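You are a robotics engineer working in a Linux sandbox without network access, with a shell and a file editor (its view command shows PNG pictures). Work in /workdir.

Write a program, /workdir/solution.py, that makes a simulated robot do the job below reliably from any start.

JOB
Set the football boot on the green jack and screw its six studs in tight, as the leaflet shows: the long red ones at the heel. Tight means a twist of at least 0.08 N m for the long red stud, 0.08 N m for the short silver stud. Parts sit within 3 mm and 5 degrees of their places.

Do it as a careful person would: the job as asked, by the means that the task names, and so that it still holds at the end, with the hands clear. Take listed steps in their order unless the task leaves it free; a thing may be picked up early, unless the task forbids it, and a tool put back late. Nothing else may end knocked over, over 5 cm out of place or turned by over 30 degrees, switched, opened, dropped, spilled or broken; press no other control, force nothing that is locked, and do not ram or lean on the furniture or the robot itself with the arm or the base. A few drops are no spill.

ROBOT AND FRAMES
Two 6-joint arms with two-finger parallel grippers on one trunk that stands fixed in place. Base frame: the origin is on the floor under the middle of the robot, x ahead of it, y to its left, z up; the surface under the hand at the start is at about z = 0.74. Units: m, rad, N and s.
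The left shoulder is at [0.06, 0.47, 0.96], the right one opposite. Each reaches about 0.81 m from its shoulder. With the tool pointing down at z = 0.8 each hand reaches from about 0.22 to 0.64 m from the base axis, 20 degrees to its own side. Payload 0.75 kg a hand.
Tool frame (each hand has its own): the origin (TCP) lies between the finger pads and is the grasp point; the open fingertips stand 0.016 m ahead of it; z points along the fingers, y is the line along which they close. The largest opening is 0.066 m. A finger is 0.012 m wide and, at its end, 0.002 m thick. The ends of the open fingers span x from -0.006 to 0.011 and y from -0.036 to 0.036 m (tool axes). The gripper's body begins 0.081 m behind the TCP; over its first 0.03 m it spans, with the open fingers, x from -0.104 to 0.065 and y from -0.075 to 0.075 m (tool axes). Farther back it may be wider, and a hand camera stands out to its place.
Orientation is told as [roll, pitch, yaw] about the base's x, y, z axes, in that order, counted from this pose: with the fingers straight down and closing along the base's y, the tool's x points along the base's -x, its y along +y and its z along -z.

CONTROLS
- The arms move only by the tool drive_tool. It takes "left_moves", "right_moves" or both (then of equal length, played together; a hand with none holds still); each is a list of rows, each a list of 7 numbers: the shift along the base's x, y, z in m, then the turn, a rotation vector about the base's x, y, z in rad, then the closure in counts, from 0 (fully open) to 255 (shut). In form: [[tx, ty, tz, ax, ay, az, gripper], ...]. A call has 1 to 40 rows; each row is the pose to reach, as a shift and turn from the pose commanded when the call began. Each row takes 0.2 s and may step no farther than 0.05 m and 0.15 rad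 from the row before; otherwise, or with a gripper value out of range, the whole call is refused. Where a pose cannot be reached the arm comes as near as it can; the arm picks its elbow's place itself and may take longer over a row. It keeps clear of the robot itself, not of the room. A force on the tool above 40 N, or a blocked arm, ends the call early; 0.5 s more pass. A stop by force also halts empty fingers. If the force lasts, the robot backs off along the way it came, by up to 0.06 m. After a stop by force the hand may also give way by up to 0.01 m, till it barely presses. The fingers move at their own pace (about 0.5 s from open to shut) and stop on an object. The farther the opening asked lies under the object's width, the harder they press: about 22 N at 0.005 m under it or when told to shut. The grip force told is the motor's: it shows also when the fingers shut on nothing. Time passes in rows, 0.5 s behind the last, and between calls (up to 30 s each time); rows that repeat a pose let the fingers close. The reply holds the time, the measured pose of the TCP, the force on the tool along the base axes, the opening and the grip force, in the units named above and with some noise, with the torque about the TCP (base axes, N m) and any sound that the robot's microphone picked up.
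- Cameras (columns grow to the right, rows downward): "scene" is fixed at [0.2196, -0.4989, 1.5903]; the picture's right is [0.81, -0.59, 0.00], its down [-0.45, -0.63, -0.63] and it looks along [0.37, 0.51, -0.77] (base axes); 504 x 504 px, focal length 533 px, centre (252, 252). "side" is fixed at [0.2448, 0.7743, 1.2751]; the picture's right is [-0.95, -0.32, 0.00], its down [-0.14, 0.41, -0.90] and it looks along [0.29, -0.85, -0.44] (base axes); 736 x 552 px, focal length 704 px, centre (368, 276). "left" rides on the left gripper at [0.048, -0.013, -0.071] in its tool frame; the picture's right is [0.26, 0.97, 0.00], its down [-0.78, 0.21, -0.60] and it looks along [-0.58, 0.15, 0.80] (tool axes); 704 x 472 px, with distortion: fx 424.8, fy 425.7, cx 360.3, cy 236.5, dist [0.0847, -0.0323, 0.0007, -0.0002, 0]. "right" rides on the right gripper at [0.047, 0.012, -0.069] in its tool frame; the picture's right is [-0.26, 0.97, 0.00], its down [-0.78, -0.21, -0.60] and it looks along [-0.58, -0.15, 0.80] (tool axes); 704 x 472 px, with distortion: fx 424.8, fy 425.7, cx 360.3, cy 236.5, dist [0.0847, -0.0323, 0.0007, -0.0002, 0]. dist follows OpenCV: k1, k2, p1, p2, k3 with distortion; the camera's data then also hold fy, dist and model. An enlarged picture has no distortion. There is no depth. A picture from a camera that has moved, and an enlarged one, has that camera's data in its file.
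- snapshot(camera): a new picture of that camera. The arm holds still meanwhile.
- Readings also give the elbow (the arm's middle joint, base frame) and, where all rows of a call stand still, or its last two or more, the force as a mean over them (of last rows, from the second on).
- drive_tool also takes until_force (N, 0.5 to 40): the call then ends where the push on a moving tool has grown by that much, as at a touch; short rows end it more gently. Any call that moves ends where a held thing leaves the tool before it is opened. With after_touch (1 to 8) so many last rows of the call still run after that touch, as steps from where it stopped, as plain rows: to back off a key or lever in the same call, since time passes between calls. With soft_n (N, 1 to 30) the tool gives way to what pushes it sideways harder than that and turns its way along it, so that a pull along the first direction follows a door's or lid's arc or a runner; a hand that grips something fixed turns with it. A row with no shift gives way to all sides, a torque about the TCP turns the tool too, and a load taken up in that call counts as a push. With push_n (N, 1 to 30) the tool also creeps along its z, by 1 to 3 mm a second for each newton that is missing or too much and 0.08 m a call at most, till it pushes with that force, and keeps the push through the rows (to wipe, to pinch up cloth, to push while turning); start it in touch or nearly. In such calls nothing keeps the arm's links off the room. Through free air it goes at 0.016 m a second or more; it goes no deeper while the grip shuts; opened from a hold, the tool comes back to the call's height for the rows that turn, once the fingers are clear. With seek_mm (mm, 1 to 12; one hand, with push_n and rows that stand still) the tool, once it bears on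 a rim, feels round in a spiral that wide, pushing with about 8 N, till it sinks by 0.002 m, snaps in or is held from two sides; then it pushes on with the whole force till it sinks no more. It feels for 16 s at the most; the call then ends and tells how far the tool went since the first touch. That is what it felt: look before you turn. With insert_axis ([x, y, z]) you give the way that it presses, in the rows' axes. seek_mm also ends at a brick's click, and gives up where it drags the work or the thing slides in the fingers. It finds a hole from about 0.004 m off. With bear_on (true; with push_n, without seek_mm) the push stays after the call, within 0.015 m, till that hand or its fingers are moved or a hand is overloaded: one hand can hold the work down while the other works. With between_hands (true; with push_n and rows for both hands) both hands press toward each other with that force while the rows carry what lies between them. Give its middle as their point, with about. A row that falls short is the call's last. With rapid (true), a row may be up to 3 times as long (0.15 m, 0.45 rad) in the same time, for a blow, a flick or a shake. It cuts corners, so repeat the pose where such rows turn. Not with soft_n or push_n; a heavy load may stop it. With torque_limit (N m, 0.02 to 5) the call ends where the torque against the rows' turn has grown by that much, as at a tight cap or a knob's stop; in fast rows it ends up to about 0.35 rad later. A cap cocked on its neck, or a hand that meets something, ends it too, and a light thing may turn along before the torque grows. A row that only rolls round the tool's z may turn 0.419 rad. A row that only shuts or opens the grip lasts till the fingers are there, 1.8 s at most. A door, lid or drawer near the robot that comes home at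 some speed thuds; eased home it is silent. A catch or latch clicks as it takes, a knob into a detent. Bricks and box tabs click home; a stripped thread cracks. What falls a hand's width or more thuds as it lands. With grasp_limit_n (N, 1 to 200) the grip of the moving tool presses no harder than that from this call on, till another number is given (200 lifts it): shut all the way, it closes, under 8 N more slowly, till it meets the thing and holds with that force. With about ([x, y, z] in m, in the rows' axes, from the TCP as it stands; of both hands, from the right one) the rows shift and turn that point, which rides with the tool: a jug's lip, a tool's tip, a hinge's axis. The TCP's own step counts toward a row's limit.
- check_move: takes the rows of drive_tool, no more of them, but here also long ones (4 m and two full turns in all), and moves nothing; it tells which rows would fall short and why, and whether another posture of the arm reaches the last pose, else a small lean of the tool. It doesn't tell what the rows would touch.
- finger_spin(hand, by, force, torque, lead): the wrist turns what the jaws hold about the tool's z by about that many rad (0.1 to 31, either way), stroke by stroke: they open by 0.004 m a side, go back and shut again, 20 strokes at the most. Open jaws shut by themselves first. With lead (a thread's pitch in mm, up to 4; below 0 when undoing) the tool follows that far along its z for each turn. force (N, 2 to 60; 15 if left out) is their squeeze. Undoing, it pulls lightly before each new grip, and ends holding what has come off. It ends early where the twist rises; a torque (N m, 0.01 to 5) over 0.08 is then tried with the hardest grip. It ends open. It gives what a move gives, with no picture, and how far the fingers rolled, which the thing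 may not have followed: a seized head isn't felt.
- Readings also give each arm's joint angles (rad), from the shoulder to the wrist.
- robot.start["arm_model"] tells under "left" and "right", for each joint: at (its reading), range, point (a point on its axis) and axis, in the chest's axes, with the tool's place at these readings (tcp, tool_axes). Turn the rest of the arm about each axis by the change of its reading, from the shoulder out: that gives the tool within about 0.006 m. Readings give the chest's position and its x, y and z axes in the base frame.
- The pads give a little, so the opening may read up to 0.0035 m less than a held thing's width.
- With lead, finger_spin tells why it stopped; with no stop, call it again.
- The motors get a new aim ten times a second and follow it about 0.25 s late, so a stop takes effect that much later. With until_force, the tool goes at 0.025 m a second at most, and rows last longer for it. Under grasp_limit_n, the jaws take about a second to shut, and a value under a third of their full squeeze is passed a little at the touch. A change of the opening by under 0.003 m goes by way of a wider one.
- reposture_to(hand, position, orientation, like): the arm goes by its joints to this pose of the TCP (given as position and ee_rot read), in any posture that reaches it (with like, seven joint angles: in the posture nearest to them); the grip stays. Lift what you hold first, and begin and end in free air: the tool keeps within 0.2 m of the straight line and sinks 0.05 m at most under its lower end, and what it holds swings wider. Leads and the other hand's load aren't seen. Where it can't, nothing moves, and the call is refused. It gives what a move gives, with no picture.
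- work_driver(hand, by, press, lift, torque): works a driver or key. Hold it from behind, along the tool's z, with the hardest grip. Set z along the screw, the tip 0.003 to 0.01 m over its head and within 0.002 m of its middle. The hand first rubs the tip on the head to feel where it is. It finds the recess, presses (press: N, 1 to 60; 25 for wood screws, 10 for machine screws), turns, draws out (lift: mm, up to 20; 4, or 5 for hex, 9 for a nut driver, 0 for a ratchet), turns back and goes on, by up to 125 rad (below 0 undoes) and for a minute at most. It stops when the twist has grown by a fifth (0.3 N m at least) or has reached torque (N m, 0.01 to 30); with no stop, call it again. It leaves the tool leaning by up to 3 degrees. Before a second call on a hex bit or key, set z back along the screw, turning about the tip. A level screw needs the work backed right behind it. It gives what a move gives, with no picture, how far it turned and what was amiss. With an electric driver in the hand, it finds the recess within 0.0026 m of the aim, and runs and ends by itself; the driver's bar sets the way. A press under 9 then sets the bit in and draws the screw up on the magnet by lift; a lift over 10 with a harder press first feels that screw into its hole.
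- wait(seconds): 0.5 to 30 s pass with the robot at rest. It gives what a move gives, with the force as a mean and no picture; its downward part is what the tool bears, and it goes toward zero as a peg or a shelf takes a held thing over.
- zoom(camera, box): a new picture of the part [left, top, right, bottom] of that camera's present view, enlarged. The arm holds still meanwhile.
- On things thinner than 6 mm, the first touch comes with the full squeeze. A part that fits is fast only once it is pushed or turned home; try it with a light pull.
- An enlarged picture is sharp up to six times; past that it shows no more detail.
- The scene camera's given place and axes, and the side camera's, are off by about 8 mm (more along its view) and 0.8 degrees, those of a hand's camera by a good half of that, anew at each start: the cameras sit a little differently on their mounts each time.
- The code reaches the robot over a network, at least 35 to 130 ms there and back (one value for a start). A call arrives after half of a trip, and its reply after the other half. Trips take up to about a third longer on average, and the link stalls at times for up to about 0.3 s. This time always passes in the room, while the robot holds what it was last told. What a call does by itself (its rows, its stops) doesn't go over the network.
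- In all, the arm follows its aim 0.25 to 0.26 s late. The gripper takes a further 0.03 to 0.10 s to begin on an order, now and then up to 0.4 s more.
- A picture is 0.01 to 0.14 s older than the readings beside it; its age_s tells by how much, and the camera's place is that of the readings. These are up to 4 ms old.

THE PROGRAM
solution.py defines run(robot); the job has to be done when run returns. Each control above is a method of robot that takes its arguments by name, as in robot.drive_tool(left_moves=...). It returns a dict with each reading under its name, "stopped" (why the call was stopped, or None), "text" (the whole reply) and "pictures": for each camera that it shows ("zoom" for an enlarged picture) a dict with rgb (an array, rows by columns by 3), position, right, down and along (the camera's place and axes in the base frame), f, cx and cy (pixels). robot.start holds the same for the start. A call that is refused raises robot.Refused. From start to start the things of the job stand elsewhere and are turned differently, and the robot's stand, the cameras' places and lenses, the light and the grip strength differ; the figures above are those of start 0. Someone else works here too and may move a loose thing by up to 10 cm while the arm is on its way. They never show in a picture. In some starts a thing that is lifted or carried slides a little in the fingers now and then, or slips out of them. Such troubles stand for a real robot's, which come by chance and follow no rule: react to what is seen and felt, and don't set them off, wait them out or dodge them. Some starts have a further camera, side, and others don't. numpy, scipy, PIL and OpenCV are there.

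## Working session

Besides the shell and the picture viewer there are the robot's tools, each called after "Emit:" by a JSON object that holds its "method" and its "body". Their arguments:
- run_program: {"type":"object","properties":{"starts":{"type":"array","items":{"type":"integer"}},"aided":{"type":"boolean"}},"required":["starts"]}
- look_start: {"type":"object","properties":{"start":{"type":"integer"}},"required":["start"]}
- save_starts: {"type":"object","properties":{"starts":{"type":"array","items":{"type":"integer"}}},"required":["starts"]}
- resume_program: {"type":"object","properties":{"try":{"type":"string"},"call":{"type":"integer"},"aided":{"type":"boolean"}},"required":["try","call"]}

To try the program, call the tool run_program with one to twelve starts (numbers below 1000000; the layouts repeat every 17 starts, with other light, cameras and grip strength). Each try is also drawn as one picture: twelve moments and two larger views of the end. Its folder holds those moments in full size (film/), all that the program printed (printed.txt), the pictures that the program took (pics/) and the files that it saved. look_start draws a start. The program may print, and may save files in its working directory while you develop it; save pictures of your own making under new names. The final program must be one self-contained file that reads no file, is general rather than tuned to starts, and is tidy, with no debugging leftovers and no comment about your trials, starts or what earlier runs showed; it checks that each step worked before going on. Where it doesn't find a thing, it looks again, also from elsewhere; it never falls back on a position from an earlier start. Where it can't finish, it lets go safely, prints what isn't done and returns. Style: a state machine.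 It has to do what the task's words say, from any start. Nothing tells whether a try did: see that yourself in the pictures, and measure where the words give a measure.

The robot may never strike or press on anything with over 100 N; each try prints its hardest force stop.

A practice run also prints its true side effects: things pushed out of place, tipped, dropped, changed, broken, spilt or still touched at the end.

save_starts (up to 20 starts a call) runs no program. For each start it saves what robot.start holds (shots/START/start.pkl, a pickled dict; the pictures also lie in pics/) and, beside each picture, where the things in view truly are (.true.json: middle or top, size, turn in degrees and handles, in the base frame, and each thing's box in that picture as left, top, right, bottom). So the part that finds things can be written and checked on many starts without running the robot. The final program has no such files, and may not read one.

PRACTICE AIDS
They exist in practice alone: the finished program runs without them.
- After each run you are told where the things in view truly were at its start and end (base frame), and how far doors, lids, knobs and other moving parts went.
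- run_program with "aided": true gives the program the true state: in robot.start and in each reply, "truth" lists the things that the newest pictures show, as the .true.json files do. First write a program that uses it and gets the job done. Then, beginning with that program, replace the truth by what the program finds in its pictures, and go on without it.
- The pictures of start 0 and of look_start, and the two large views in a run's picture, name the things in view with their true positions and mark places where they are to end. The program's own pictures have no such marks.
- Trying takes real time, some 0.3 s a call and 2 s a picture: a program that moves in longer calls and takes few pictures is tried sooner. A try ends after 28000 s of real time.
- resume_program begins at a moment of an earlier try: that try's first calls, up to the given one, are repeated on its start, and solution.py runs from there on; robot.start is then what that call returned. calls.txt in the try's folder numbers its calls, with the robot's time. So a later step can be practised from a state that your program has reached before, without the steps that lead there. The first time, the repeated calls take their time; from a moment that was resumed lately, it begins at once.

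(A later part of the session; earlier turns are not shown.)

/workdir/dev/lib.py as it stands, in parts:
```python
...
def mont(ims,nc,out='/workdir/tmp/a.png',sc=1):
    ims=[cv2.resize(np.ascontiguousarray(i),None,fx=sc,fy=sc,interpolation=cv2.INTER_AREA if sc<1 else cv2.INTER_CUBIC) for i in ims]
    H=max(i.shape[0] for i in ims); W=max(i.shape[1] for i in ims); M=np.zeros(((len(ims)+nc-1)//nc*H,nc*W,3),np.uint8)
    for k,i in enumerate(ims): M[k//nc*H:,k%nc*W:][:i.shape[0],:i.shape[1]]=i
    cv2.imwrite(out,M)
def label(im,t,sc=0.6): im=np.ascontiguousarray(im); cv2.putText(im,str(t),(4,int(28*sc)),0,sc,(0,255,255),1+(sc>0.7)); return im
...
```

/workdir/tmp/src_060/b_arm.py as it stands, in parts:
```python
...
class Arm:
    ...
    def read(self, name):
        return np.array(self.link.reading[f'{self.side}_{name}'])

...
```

Emit:
{"method": "run_program", "body": {"starts": [344624,317459,645612,173421,297624,257565,901784,540385,522231,372174,47578,884541]}}

```text
start 344624: the program ran to its end; ended at 2837 s after 1241 calls; force stops 0; side effects: none; picture: runs/060_start344624/film.png
truly, at the start (base frame, m): football boot middle [0.568, 0.277, 0.816], turned -147.0 degrees; long red stud middle [0.53, -0.338, 0.767], turned -119.0 degrees; long red stud middle [0.622, -0.274, 0.767], turned -119.0 degrees; short silver stud middle [0.579, -0.25, 0.764], turned -119.0 degrees; short silver stud middle [0.554, -0.294, 0.764], turned -119.0 degrees; short silver stud middle [0.598, -0.318, 0.764], turned -119.0 degrees; short silver stud middle [0.574, -0.362, 0.764], turned -119.0 degrees; carrying board middle [0.568, 0.277, 0.787], turned -147.0 degrees
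truly, at the end (base frame, m): football boot middle [0.56, -0.02, 0.844], turned 180.0 degrees; long red stud middle [0.54, 0.067, 0.904], turned 110.0 degrees; long red stud middle [0.581, 0.067, 0.904], turned 171.0 degrees; short silver stud middle [0.581, -0.097, 0.902], turned 125.0 degrees; short silver stud middle [0.533, -0.096, 0.902], turned 128.0 degrees; short silver stud middle [0.536, -0.047, 0.902], turned 132.0 degrees; short silver stud middle [0.586, -0.047, 0.902], turned 129.0 degrees; stud block middle [0.576, -0.306, 0.75], turned -119.0 degrees; carrying board middle [0.574, 0.278, 0.787], turned -145.0 degrees
lift_boot: stopped in row 8 (left hand): the held thing left the tool
inspect_boot: the boot has rolled on the jack
Done: the boot is on the jack, with six tight studs.

start 317459: the program ran to its end; ended at 2965 s after 1278 calls; force stops 0; side effects: none; picture: runs/060_start317459/film.png
truly, at the start (base frame, m): football boot middle [0.615, 0.272, 0.816], turned 162.0 degrees; long red stud middle [0.462, -0.308, 0.767], turned -79.0 degrees; long red stud middle [0.492, -0.2, 0.767], turned -79.0 degrees; short silver stud middle [0.443, -0.21, 0.764], turned -79.0 degrees; short silver stud middle [0.452, -0.259, 0.764], turned -79.0 degrees; short silver stud middle [0.501, -0.249, 0.764], turned -79.0 degrees; short silver stud middle [0.511, -0.298, 0.764], turned -79.0 degrees; carrying board middle [0.615, 0.272, 0.787], turned 162.0 degrees; stud block middle [0.477, -0.254, 0.75], turned -79.0 degrees
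truly, at the end (base frame, m): football boot middle [0.56, -0.019, 0.844], turned 180.0 degrees; long red stud middle [0.581, 0.067, 0.904], turned -129.0 degrees; long red stud middle [0.54, 0.067, 0.904], turned 169.0 degrees; short silver stud middle [0.581, -0.096, 0.902], turned -175.0 degrees; short silver stud middle [0.536, -0.047, 0.902], turned -168.0 degrees; short silver stud middle [0.533, -0.096, 0.902], turned -172.0 degrees; short silver stud middle [0.586, -0.047, 0.902], turned -172.0 degrees; stud block middle [0.474, -0.255, 0.75], turned -79.0 degrees; carrying board middle [0.605, 0.274, 0.787], turned 167.0 degrees
inspect_boot: the boot has rolled on the jack
check_stud: the stud does not show down on its socket
inspect_boot: the boot has rolled on the jack
Done: the boot is on the jack, with six tight studs.

start 645612: the program ran to its end; ended at 2968 s after 1272 calls; force stops 0; side effects: none; picture: runs/060_start645612/film.png
truly, at the start (base frame, m): football boot middle [0.534, 0.265, 0.816], turned -147.0 degrees; long red stud middle [0.44, -0.292, 0.767], turned -111.0 degrees; long red stud middle [0.522, -0.216, 0.767], turned -111.0 degrees; short silver stud middle [0.475, -0.198, 0.764], turned -111.0 degrees; short silver stud middle [0.458, -0.245, 0.764], turned -111.0 degrees; short silver stud middle [0.504, -0.263, 0.764], turned -111.0 degrees; short silver stud middle [0.487, -0.31, 0.764], turned -111.0 degrees; stud block middle [0.481, -0.254, 0.75], turned -111.0 degrees; carrying board middle [0.534, 0.265, 0.787], turned -147.0 degrees
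truly, at the end (base frame, m): football boot middle [0.56, -0.02, 0.844], turned 180.0 degrees; long red stud middle [0.581, 0.067, 0.904], turned 171.0 degrees; long red stud middle [0.54, 0.067, 0.904], turned 110.0 degrees; short silver stud middle [0.533, -0.096, 0.902], turned 128.0 degrees; short silver stud middle [0.581, -0.097, 0.902], turned 125.0 degrees; short silver stud middle [0.536, -0.047, 0.902], turned 130.0 degrees; short silver stud middle [0.586, -0.047, 0.902], turned 128.0 degrees; stud block middle [0.472, -0.257, 0.75], turned -109.0 degrees; carrying board middle [0.535, 0.265, 0.787], turned -148.0 degrees
inspect_boot: the boot has rolled on the jack
inspect_boot: the boot has rolled on the jack
check_stud: the stud does not show down on its socket
inspect_boot: the boot has rolled on the jack
inspect_boot: the boot has rolled on the jack
Done: the boot is on the jack, with six tight studs.

start 173421: the program ran to its end; ended at 2772 s after 1209 calls; force stops 0; side effects: none; picture: runs/060_start173421/film.png
truly, at the start (base frame, m): football boot middle [0.538, 0.283, 0.816], turned -146.0 degrees; long red stud middle [0.427, -0.353, 0.767], turned -116.0 degrees; long red stud middle [0.516, -0.285, 0.767], turned -116.0 degrees; short silver stud middle [0.471, -0.263, 0.764], turned -116.0 degrees; short silver stud middle [0.449, -0.308, 0.764], turned -116.0 degrees; short silver stud middle [0.494, -0.33, 0.764], turned -116.0 degrees; short silver stud middle [0.472, -0.375, 0.764], turned -116.0 degrees; stud block middle [0.472, -0.319, 0.75], turned -116.0 degrees; carrying board middle [0.538, 0.283, 0.787], turned -146.0 degrees
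truly, at the end (base frame, m): football boot middle [0.56, -0.02, 0.844], turned 180.0 degrees; long red stud middle [0.54, 0.067, 0.904], turned 110.0 degrees; long red stud middle [0.581, 0.067, 0.904], turned 171.0 degrees; short silver stud middle [0.581, -0.096, 0.902], turned 125.0 degrees; short silver stud middle [0.533, -0.096, 0.902], turned 128.0 degrees; short silver stud middle [0.536, -0.047, 0.902], turned 131.0 degrees; short silver stud middle [0.586, -0.047, 0.902], turned 128.0 degrees; stud block middle [0.472, -0.319, 0.75], turned -116.0 degrees; carrying board middle [0.538, 0.283, 0.787], turned -146.0 degrees
inspect_boot: the boot has rolled on the jack
inspect_boot: the boot has rolled on the jack
Done: the boot is on the jack, with six tight studs.

start 297624: the program ran to its end; ended at 3509 s after 1480 calls; force stops 0; side effects: none; picture: runs/060_start297624/film.png
truly, at the start (base frame, m): football boot middle [0.602, 0.336, 0.816], turned -164.0 degrees; long red stud middle [0.455, -0.283, 0.767], turned -124.0 degrees; long red stud middle [0.552, -0.228, 0.767], turned -124.0 degrees; short silver stud middle [0.511, -0.2, 0.764], turned -124.0 degrees; short silver stud middle [0.483, -0.242, 0.764], turned -124.0 degrees; short silver stud middle [0.524, -0.27, 0.764], turned -124.0 degrees; short silver stud middle [0.497, -0.311, 0.764], turned -124.0 degrees; stud block middle [0.504, -0.256, 0.75], turned -124.0 degrees
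truly, at the end (base frame, m): football boot middle [0.61, 0.03, 0.844], turned 180.0 degrees; long red stud middle [0.59, 0.117, 0.904], turned 175.0 degrees; long red stud middle [0.631, 0.117, 0.904], turned 177.0 degrees; short silver stud middle [0.586, 0.003, 0.902], turned 124.0 degrees; short silver stud middle [0.583, -0.046, 0.902], turned 128.0 degrees; short silver stud middle [0.631, -0.047, 0.902], turned 119.0 degrees; short silver stud middle [0.636, 0.003, 0.902], turned 121.0 degrees; stud block middle [0.503, -0.256, 0.75], turned -124.0 degrees; carrying board middle [0.604, 0.336, 0.787], turned -164.0 degrees
lower_boot: the left hand cannot reach [0.616 0.054 0.891]
feel_for_pin: the pin does not enter the last
check_boot: the boot leans on the jack
tighten_stud: the fingers are not on the flats of a stud
check_stud: the stud is not seen in its socket
inspect_boot: the boot has rolled on the jack
inspect_boot: the boot has rolled on the jack
Done: the boot is on the jack, with six tight studs.

start 257565: the program ran to its end; ended at 3019 s after 1251 calls; force stops 0; side effects: none; picture: runs/060_start257565/film.png
truly, at the start (base frame, m): football boot middle [0.615, 0.268, 0.816], turned 175.0 degrees; long red stud middle [0.5, -0.368, 0.767], turned -118.0 degrees; long red stud middle [0.591, -0.302, 0.767], turned -118.0 degrees; short silver stud middle [0.547, -0.279, 0.764], turned -118.0 degrees; short silver stud middle [0.524, -0.323, 0.764], turned -118.0 degrees; short silver stud middle [0.568, -0.347, 0.764], turned -118.0 degrees; short silver stud middle [0.545, -0.391, 0.764], turned -118.0 degrees; carrying board middle [0.616, 0.268, 0.787], turned 175.0 degrees
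truly, at the end (base frame, m): football boot middle [0.56, -0.02, 0.844], turned 180.0 degrees; long red stud middle [0.54, 0.067, 0.904], turned 110.0 degrees; long red stud middle [0.581, 0.067, 0.904], turned 172.0 degrees; short silver stud middle [0.581, -0.097, 0.902], turned 126.0 degrees; short silver stud middle [0.533, -0.096, 0.902], turned -172.0 degrees; short silver stud middle [0.536, -0.047, 0.902], turned 131.0 degrees; short silver stud middle [0.586, -0.047, 0.902], turned 129.0 degrees; stud block middle [0.544, -0.334, 0.75], turned -118.0 degrees; carrying board middle [0.614, 0.267, 0.787], turned 177.0 degrees
inspect_boot: the boot has rolled on the jack
check_stud: the stud does not show down on its socket
inspect_boot: the boot has rolled on the jack
Done: the boot is on the jack, with six tight studs.

start 901784: the program ran to its end; ended at 2853 s after 1220 calls; force stops 0; side effects: none; picture: runs/060_start901784/film.png
truly, at the start (base frame, m): football boot middle [0.444, 0.176, 0.816], turned 165.0 degrees; long red stud middle [0.5, -0.333, 0.767], turned -65.0 degrees; long red stud middle [0.503, -0.221, 0.767], turned -65.0 degrees; short silver stud middle [0.458, -0.242, 0.764], turned -65.0 degrees; short silver stud middle [0.479, -0.288, 0.764], turned -65.0 degrees; short silver stud middle [0.524, -0.267, 0.764], turned -65.0 degrees; short silver stud middle [0.545, -0.312, 0.764], turned -65.0 degrees; carrying board middle [0.445, 0.176, 0.787], turned 165.0 degrees; stud block middle [0.501, -0.277, 0.75], turned -65.0 degrees
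truly, at the end (base frame, m): football boot middle [0.559, -0.02, 0.844], turned 180.0 degrees; long red stud middle [0.581, 0.067, 0.904], turned -127.0 degrees; long red stud middle [0.54, 0.067, 0.904], turned 170.0 degrees; short silver stud middle [0.536, -0.047, 0.902], turned -169.0 degrees; short silver stud middle [0.582, -0.096, 0.902], turned -175.0 degrees; short silver stud middle [0.534, -0.096, 0.902], turned -172.0 degrees; short silver stud middle [0.586, -0.047, 0.902], turned -171.0 degrees; stud block middle [0.5, -0.277, 0.75], turned -65.0 degrees; carrying board middle [0.445, 0.176, 0.787], turned 165.0 degrees
feel_for_pin: the pin does not enter the last
inspect_boot: the boot has rolled on the jack
Done: the boot is on the jack, with six tight studs.

start 540385: the program ran to its end; ended at 2681 s after 1175 calls; force stops 0; side effects: none; picture: runs/060_start540385/film.png
truly, at the start (base frame, m): football boot middle [0.453, 0.211, 0.816], turned 150.0 degrees; long red stud middle [0.406, -0.302, 0.767], turned -83.0 degrees; long red stud middle [0.444, -0.197, 0.767], turned -83.0 degrees; short silver stud middle [0.395, -0.203, 0.764], turned -83.0 degrees; short silver stud middle [0.4, -0.252, 0.764], turned -83.0 degrees; short silver stud middle [0.45, -0.247, 0.764], turned -83.0 degrees; short silver stud middle [0.456, -0.296, 0.764], turned -83.0 degrees; stud block middle [0.425, -0.25, 0.75], turned -83.0 degrees; carrying board middle [0.453, 0.211, 0.787], turned 150.0 degrees
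truly, at the end (base frame, m): football boot middle [0.56, -0.019, 0.844], turned 180.0 degrees; long red stud middle [0.581, 0.067, 0.904], turned -128.0 degrees; long red stud middle [0.54, 0.067, 0.904], turned 170.0 degrees; short silver stud middle [0.533, -0.096, 0.902], turned 128.0 degrees; short silver stud middle [0.581, -0.096, 0.902], turned -174.0 degrees; short silver stud middle [0.536, -0.047, 0.902], turned 132.0 degrees; short silver stud middle [0.586, -0.047, 0.902], turned -171.0 degrees; stud block middle [0.424, -0.25, 0.75], turned -83.0 degrees; carrying board middle [0.453, 0.21, 0.787], turned 150.0 degrees
Done: the boot is on the jack, with six tight studs.

start 522231: the program ran to its end; ended at 3045 s after 1283 calls; force stops 0; side effects: none; picture: runs/060_start522231/film.png
truly, at the start (base frame, m): football boot middle [0.497, 0.253, 0.816], turned 156.0 degrees; long red stud middle [0.481, -0.32, 0.767], turned -75.0 degrees; long red stud middle [0.503, -0.21, 0.767], turned -75.0 degrees; short silver stud middle [0.455, -0.223, 0.764], turned -75.0 degrees; short silver stud middle [0.468, -0.271, 0.764], turned -75.0 degrees; short silver stud middle [0.516, -0.258, 0.764], turned -75.0 degrees; short silver stud middle [0.529, -0.307, 0.764], turned -75.0 degrees; carrying board middle [0.497, 0.253, 0.787], turned 156.0 degrees; stud block middle [0.492, -0.265, 0.75], turned -75.0 degrees
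truly, at the end (base frame, m): football boot middle [0.56, -0.02, 0.844], turned 180.0 degrees; long red stud middle [0.581, 0.067, 0.904], turned -129.0 degrees; long red stud middle [0.54, 0.067, 0.904], turned 170.0 degrees; short silver stud middle [0.581, -0.097, 0.902], turned -175.0 degrees; short silver stud middle [0.536, -0.047, 0.902], turned -169.0 degrees; short silver stud middle [0.533, -0.096, 0.902], turned -173.0 degrees; short silver stud middle [0.586, -0.047, 0.902], turned -173.0 degrees; carrying board middle [0.5, 0.251, 0.787], turned 155.0 degrees; stud block middle [0.491, -0.265, 0.75], turned -75.0 degrees
set_stud: the stud is not seen over its socket
inspect_boot: the boot has rolled on the jack
inspect_boot: the boot has rolled on the jack
inspect_boot: the boot has rolled on the jack
Done: the boot is on the jack, with six tight studs.

start 372174: the program ran to its end; ended at 2950 s after 1233 calls; force stops 0; side effects: none; picture: runs/060_start372174/film.png
truly, at the start (base frame, m): football boot middle [0.539, 0.284, 0.816], turned 162.0 degrees; long red stud middle [0.446, -0.225, 0.767], turned -55.0 degrees; long red stud middle [0.43, -0.114, 0.767], turned -55.0 degrees; short silver stud middle [0.389, -0.143, 0.764], turned -55.0 degrees; short silver stud middle [0.418, -0.184, 0.764], turned -55.0 degrees; short silver stud middle [0.458, -0.155, 0.764], turned -55.0 degrees; short silver stud middle [0.487, -0.196, 0.764], turned -55.0 degrees; stud block middle [0.438, -0.17, 0.75], turned -55.0 degrees; carrying board middle [0.539, 0.284, 0.787], turned 162.0 degrees
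truly, at the end (base frame, m): football boot middle [0.56, -0.019, 0.844], turned 180.0 degrees; long red stud middle [0.581, 0.067, 0.904], turned -128.0 degrees; long red stud middle [0.54, 0.067, 0.904], turned 171.0 degrees; short silver stud middle [0.536, -0.046, 0.902], turned -169.0 degrees; short silver stud middle [0.582, -0.096, 0.902], turned -175.0 degrees; short silver stud middle [0.534, -0.096, 0.902], turned -174.0 degrees; short silver stud middle [0.586, -0.047, 0.902], turned -172.0 degrees; stud block middle [0.437, -0.17, 0.75], turned -54.0 degrees; carrying board middle [0.539, 0.284, 0.787], turned 162.0 degrees
inspect_boot: the boot has rolled on the jack
check_stud: the stud does not show down on its socket
inspect_boot: the boot has rolled on the jack
Done: the boot is on the jack, with six tight studs.

start 47578: the program ran to its end; ended at 2745 s after 1204 calls; force stops 0; side effects: none; picture: runs/060_start47578/film.png
truly, at the start (base frame, m): football boot middle [0.428, 0.145, 0.816], turned 176.0 degrees; long red stud middle [0.539, -0.395, 0.767], turned -61.0 degrees; long red stud middle [0.535, -0.283, 0.767], turned -61.0 degrees; short silver stud middle [0.491, -0.307, 0.764], turned -61.0 degrees; short silver stud middle [0.515, -0.351, 0.764], turned -61.0 degrees; short silver stud middle [0.559, -0.327, 0.764], turned -61.0 degrees; short silver stud middle [0.583, -0.371, 0.764], turned -61.0 degrees; carrying board middle [0.428, 0.145, 0.787], turned 176.0 degrees; stud block middle [0.537, -0.339, 0.75], turned -61.0 degrees; leaflet middle [0.761, 0.081, 0.873], turned -97.0 degrees
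truly, at the end (base frame, m): football boot middle [0.56, -0.019, 0.844], turned 180.0 degrees; long red stud middle [0.581, 0.067, 0.904], turned -128.0 degrees; long red stud middle [0.54, 0.067, 0.904], turned 170.0 degrees; short silver stud middle [0.536, -0.047, 0.902], turned -168.0 degrees; short silver stud middle [0.582, -0.096, 0.902], turned -174.0 degrees; short silver stud middle [0.534, -0.096, 0.902], turned -172.0 degrees; short silver stud middle [0.586, -0.047, 0.902], turned -171.0 degrees; stud block middle [0.536, -0.339, 0.75], turned -61.0 degrees; carrying board middle [0.428, 0.145, 0.787], turned 176.0 degrees
inspect_boot: the boot has rolled on the jack
Done: the boot is on the jack, with six tight studs.

start 884541: the program ran to its end; ended at 2702 s after 1185 calls; force stops 0; side effects: none; picture: runs/060_start884541/film.png
truly, at the start (base frame, m): football boot middle [0.464, 0.262, 0.816], turned 172.0 degrees; long red stud middle [0.44, -0.232, 0.767], turned -62.0 degrees; long red stud middle [0.439, -0.12, 0.767], turned -62.0 degrees; short silver stud middle [0.394, -0.143, 0.764], turned -62.0 degrees; short silver stud middle [0.417, -0.188, 0.764], turned -62.0 degrees; short silver stud middle [0.462, -0.164, 0.764], turned -62.0 degrees; short silver stud middle [0.485, -0.209, 0.764], turned -62.0 degrees; stud block middle [0.439, -0.176, 0.75], turned -62.0 degrees; carrying board middle [0.465, 0.262, 0.787], turned 172.0 degrees
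truly, at the end (base frame, m): football boot middle [0.56, -0.02, 0.844], turned 180.0 degrees; long red stud middle [0.581, 0.067, 0.904], turned -128.0 degrees; long red stud middle [0.54, 0.067, 0.904], turned 170.0 degrees; short silver stud middle [0.536, -0.047, 0.902], turned -168.0 degrees; short silver stud middle [0.581, -0.097, 0.902], turned -175.0 degrees; short silver stud middle [0.533, -0.096, 0.902], turned -172.0 degrees; short silver stud middle [0.586, -0.047, 0.902], turned -172.0 degrees; carrying board middle [0.465, 0.262, 0.787], turned 172.0 degrees; stud block middle [0.439, -0.177, 0.75], turned -62.0 degrees
Done: the boot is on the jack, with six tight studs.
```

```bash
cd /workdir; cp solution.py tmp/solution_060.py; ls runs/060_start297624 | head; ls runs/060_start297624/film; head -c 1500 runs/060_start297624/calls.txt; cat dev/showf.py
```

```text
calls.txt
film
film.png
pics
printed.txt
solution.py
00_0s.png
01_79s.png
02_192s.png
03_304s.png
04_581s.png
05_891s.png
06_1223s.png
07_1672s.png
08_2284s.png
09_2668s.png
10_3116s.png
11_3509s.png
1 1.5 s reposture_to
2 3.0 s reposture_to
3 4.6 s drive_tool
4 4.9 s snapshot
5 8.0 s drive_tool
6 8.2 s snapshot
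7 12.0 s drive_tool
8 12.1 s snapshot
9 14.1 s drive_tool
10 14.2 s snapshot
11 17.3 s drive_tool
12 17.4 s snapshot
13 21.4 s drive_tool
14 21.6 s snapshot
15 24.2 s drive_tool
16 28.5 s drive_tool
17 28.7 s snapshot
18 31.6 s drive_tool
19 31.8 s snapshot
20 35.6 s drive_tool
21 39.4 s drive_tool
22 39.5 s snapshot
23 42.3 s drive_tool
24 42.5 s snapshot
25 45.6 s drive_tool
26 45.8 s snapshot
27 48.3 s drive_tool
28 48.4 s snapshot
29 51.6 s drive_tool
30 51.8 s snapshot
31 54.6 s drive_tool
32 54.8 s snapshot
33 58.0 s drive_tool
34 58.1 s snapshot
35 59.9 s drive_tool
36 60.0 s snapshot
37 62.8 s drive_tool
38 64.8 s drive_tool
39 66.1 s drive_tool
40 68.9 s drive_tool
41 71.4 s drive_tool
42 75.5 s drive_tool
43 79.2 s drive_tool
44 79.4 s snapshot
45 79.6 s snapshot
46 82.2 s drive_tool
47 82.4 s snapshot
48 84.5 s drive_tool
49 86.0 s drive_tool
50 87.7 s drive_tool
51 89.3 s drive_tool
52 89.5 s snapshot
53 95.7 s drive_tool
54 95.8 s snapshot
55 102.0 s drive_tool
56 102.1 s snapshot
57 108.2 s drive_tool
58 108.4 s snapshot
59 113.3 s drive_tool
60 113.4 s snapshot
61 118.4 s drive_tool
62 118.5 s snapshot
63 121.0 s drive_tool
64 121.1 s snapshot
65 121.3 s snapshot
66 124.7 s drive_tool
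67 127.5 s drive_tool
68 129.0 s drive_tool
69 130.5 s drive_tool
70 131.9 s drive_tool
71 132.1 s snapshot
72 138.1 s drive_tool
73 138.3 s snapshot
74 144.4 s drive_"""showf.py RUN ncols scale a-b ...: pictures of a final-build run by call number -> tmp/a.png"""
exec(open('/workdir/dev/lib.py').read())
d='/workdir/runs/'+sys.argv[1]; sc=float(sys.argv[3])
calls=[int(l.split()[0]) for l in open(d+'/calls.txt') if 'snapshot' in l or 'zoom' in l]
files=sorted(glob.glob(d+'/pics/*.png'),key=lambda f:int(os.path.basename(f).split('_')[0]))[-len(calls):]
sel=[]
for a in sys.argv[4:]:
    lo,hi=(a+'-'+a).split('-')[:2]; sel+=[(c,f) for c,f in zip(calls,files) if int(lo)<=c<=int(hi)]
def fit(i): k=sc*472/i.shape[0]; return cv2.resize(i,None,fx=k,fy=k,interpolation=cv2.INTER_AREA)
mont([label(fit(cv2.imread(f)),f'{c} {os.path.basename(f)[:-4]}',0.5) for c,f in sel],int(sys.argv[2]))
```

View /workdir/runs/060_start297624/film.png

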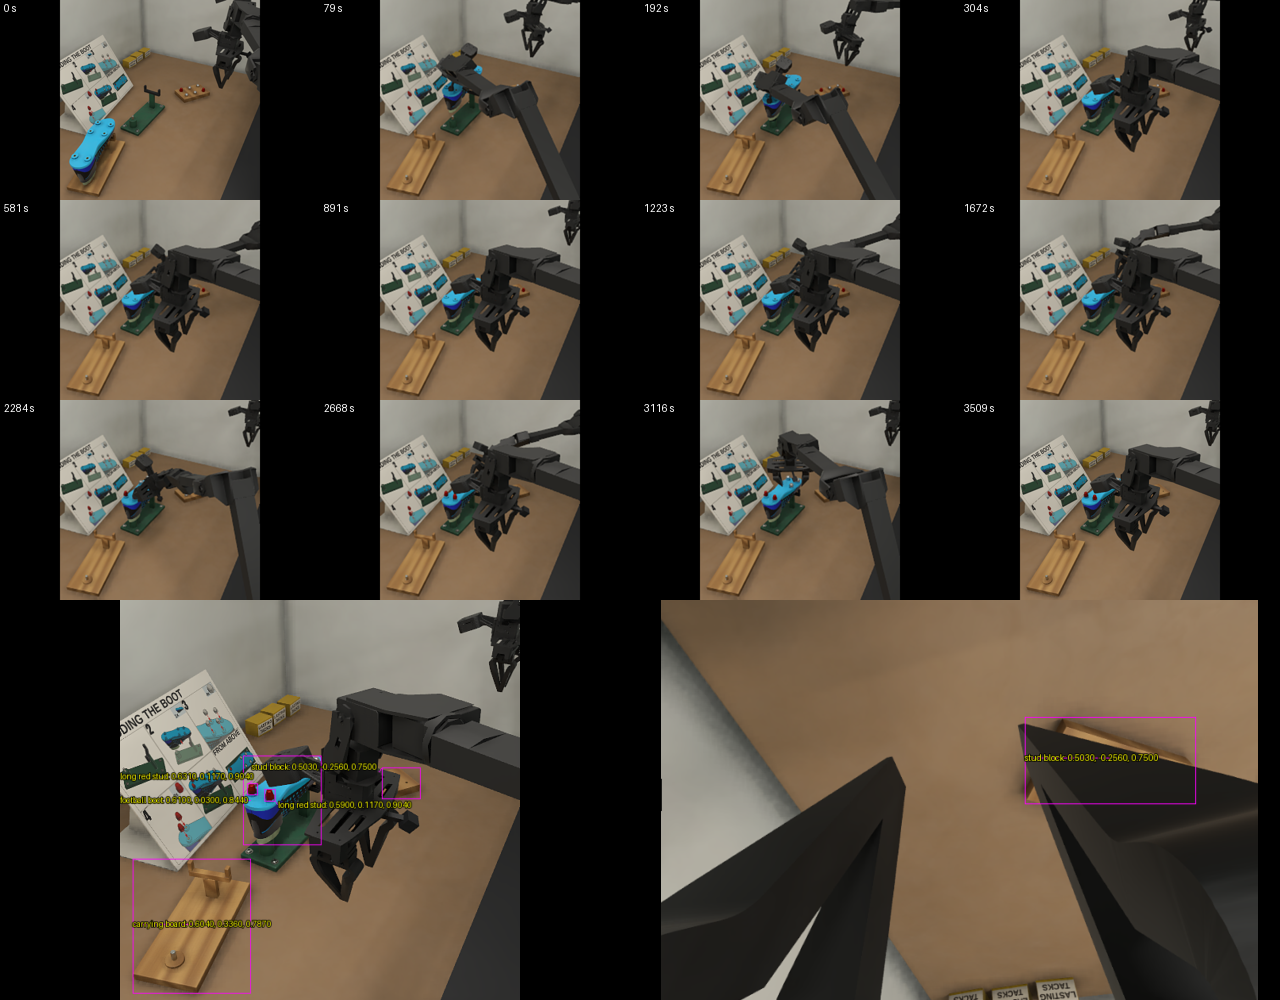

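```bash
cd /workdir && cat > tmp/ends.py <<'E'
exec(open('/workdir/dev/lib.py').read())
ims=[]
for d in sorted(glob.glob('/workdir/runs/%s_*'%sys.argv[1])):
    f=sorted(glob.glob(d+'/pics/*.png'),key=lambda f:int(os.path.basename(f).split('_')[0]))[-1]
    i=cv2.imread(f); i=cv2.resize(i,(528,354),interpolation=cv2.INTER_AREA)
    ims.append(label(i,os.path.basename(d),0.5))
mont(ims,3)
E
python tmp/ends.py 060; cat dev/tight.py; for r in runs/04[467]_* runs/052_*; do n=${r##*start}; if [ $((n%17)) = 5 ]; then echo $r; grep -h "stud'" $r/notes.txt | tail -1 | cut -c1-500; tail -5 $r/notes.txt | cut -c1-400; fi; done
```

```text
"""tight.py RUNPREFIX: per stud, the last tightening steps"""
import sys,glob,re
for d in sorted(glob.glob(f'/workdir/runs/{sys.argv[1]}*')):
    L=open(d+'/notes.txt').read().splitlines(); out=[]; 
    for i,l in enumerate(L):
        if '===== tighten_stud' in l:
            j=i+1
            while j<len(L) and '=====' not in L[j]: j+=1
            S=[[float(x) for x in re.findall(r'-?\d+\.?\d*',m.split('step')[1])] for m in L[i:j] if ' step ' in m]
            h=[m for m in L[j:j+14] if ' height ' in m][:1]
            if S: out.append('%d:g%.1f M%+.2f F%.0f h%s'%(len(S),S[-1][0],S[-1][3]-sum(s[3] for s in S[:-1])/max(len(S)-1,1),S[-1][4],'%.1f'%float(re.findall(r'-?\d+\.?\d*',h[0].split('height')[1])[2]) if h else '?'))
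    print(d.split('_start')[1],' | '.join(out))
runs/044_start22
114 241s SETBACK the right hand cannot reach [ 0.64 -0.01  0.96]
114 241s [(' boot', 0.611, 0.03, 0.844, -180.0, 0), ('board', 0.603, 0.336, 0.787, -164.0, 0)]
114 241s [('s', 0.288, -0.363, 1.014, 129.0, 62)]
114 241s ===== give_up
144 293s ===== finish
runs/044_start5
110 236s SETBACK the right hand cannot reach [ 0.64 -0.    0.96]
110 236s [(' boot', 0.611, 0.031, 0.844, -180.0, 0), ('board', 0.604, 0.336, 0.787, -164.0, 0)]
110 236s [('s', 0.288, -0.364, 1.014, 129.0, 62)]
110 236s ===== give_up
140 289s ===== finish
runs/046_start39
1264 2907s [('e', 0.59, 0.117, 0.904, 175.0, 0), ('e', 0.631, 0.117, 0.904, 179.0, 0), ('s', 0.584, -0.046, 0.902, 128.0, 0), ('s', 0.586, 0.003, 0.902, 124.0, 0), ('s', 0.632, -0.047, 0.902, 119.0, 0), ('s', 0.636, 0.003, 0.902, 121.0, 0)]
1266 2913s ===== inspect_boot
1268 2918s roll -1.0 score 0.33 [ 6  9 14 19 24 30 33 29 23 22 22 22 21 17 16]
1269 2923s ===== begin_step
1269 2923s ===== finish
runs/046_start5
1288 3032s [('e', 0.59, 0.117, 0.904, 176.0, 0), ('e', 0.631, 0.117, 0.904, 178.0, 0), ('s', 0.583, -0.046, 0.902, 128.0, 0), ('s', 0.586, 0.004, 0.902, 123.0, 0), ('s', 0.631, -0.046, 0.902, 118.0, 0), ('s', 0.636, 0.003, 0.902, 120.0, 0)]
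1290 3039s ===== inspect_boot
1292 3043s roll -1.0 score 0.33 [ 8 11 15 20 24 30 33 29 23 24 24 23 22 18 15]
1293 3048s ===== begin_step
1293 3048s ===== finish
runs/052_start73
1294 2988s []
1296 2995s ===== inspect_boot
1298 2999s roll -0.5 score 0.31 [ 7 10 14 18 22 27 30 29 23 21 21 22 21 19 16]
1299 3004s ===== begin_step
1299 3004s ===== finish
```

View /workdir/tmp/a.png

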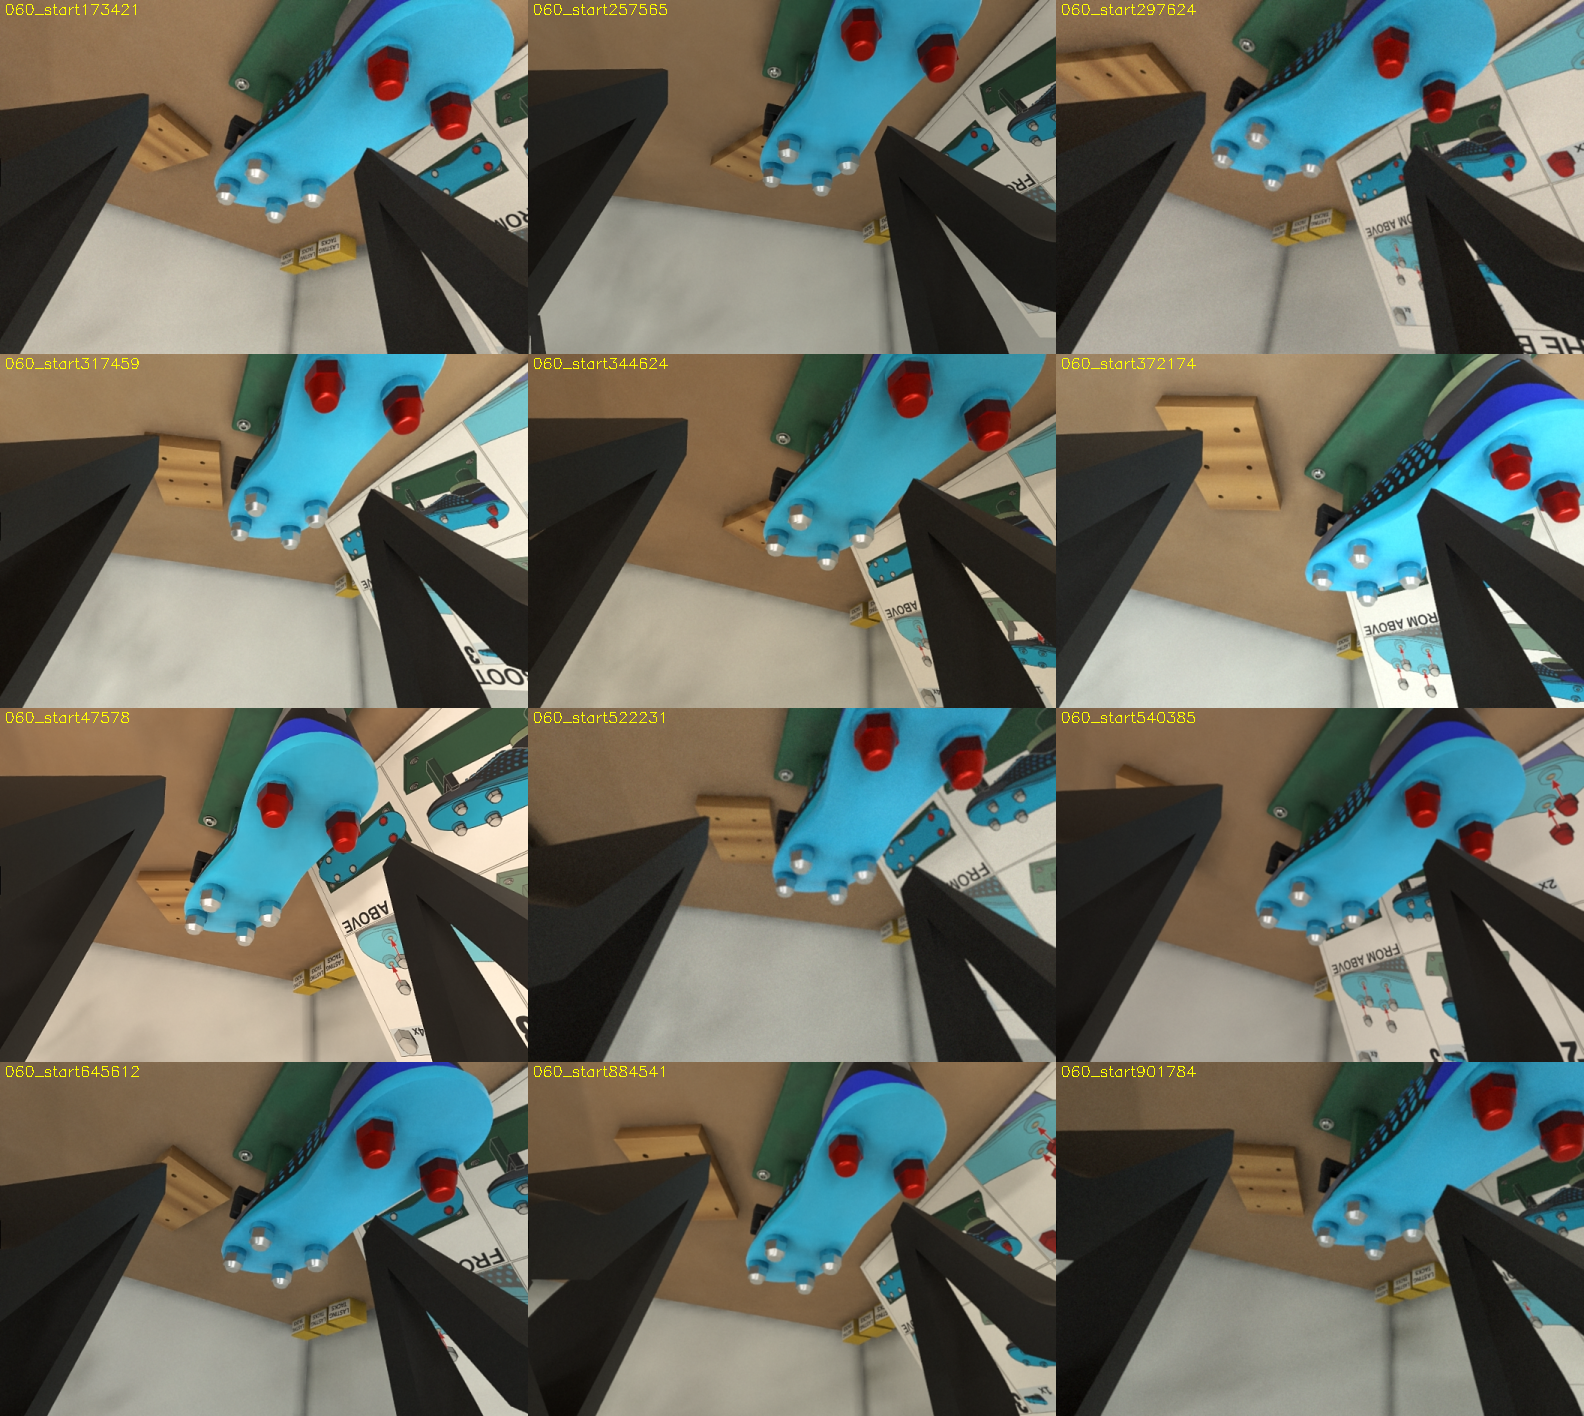

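```bash
cd /workdir && python -c "
import random
random.seed(61)
print([random.randrange(100,58000)*17+l for l in (7,9,11,13,16,5,5,1,15,0,3,4)])"; cmp solution.py tmp/solution_060.py && echo same
```

```text
[552609, 204145, 621922, 243215, 903855, 358892, 328496, 359279, 897428, 773959, 32575, 543341]
same
```

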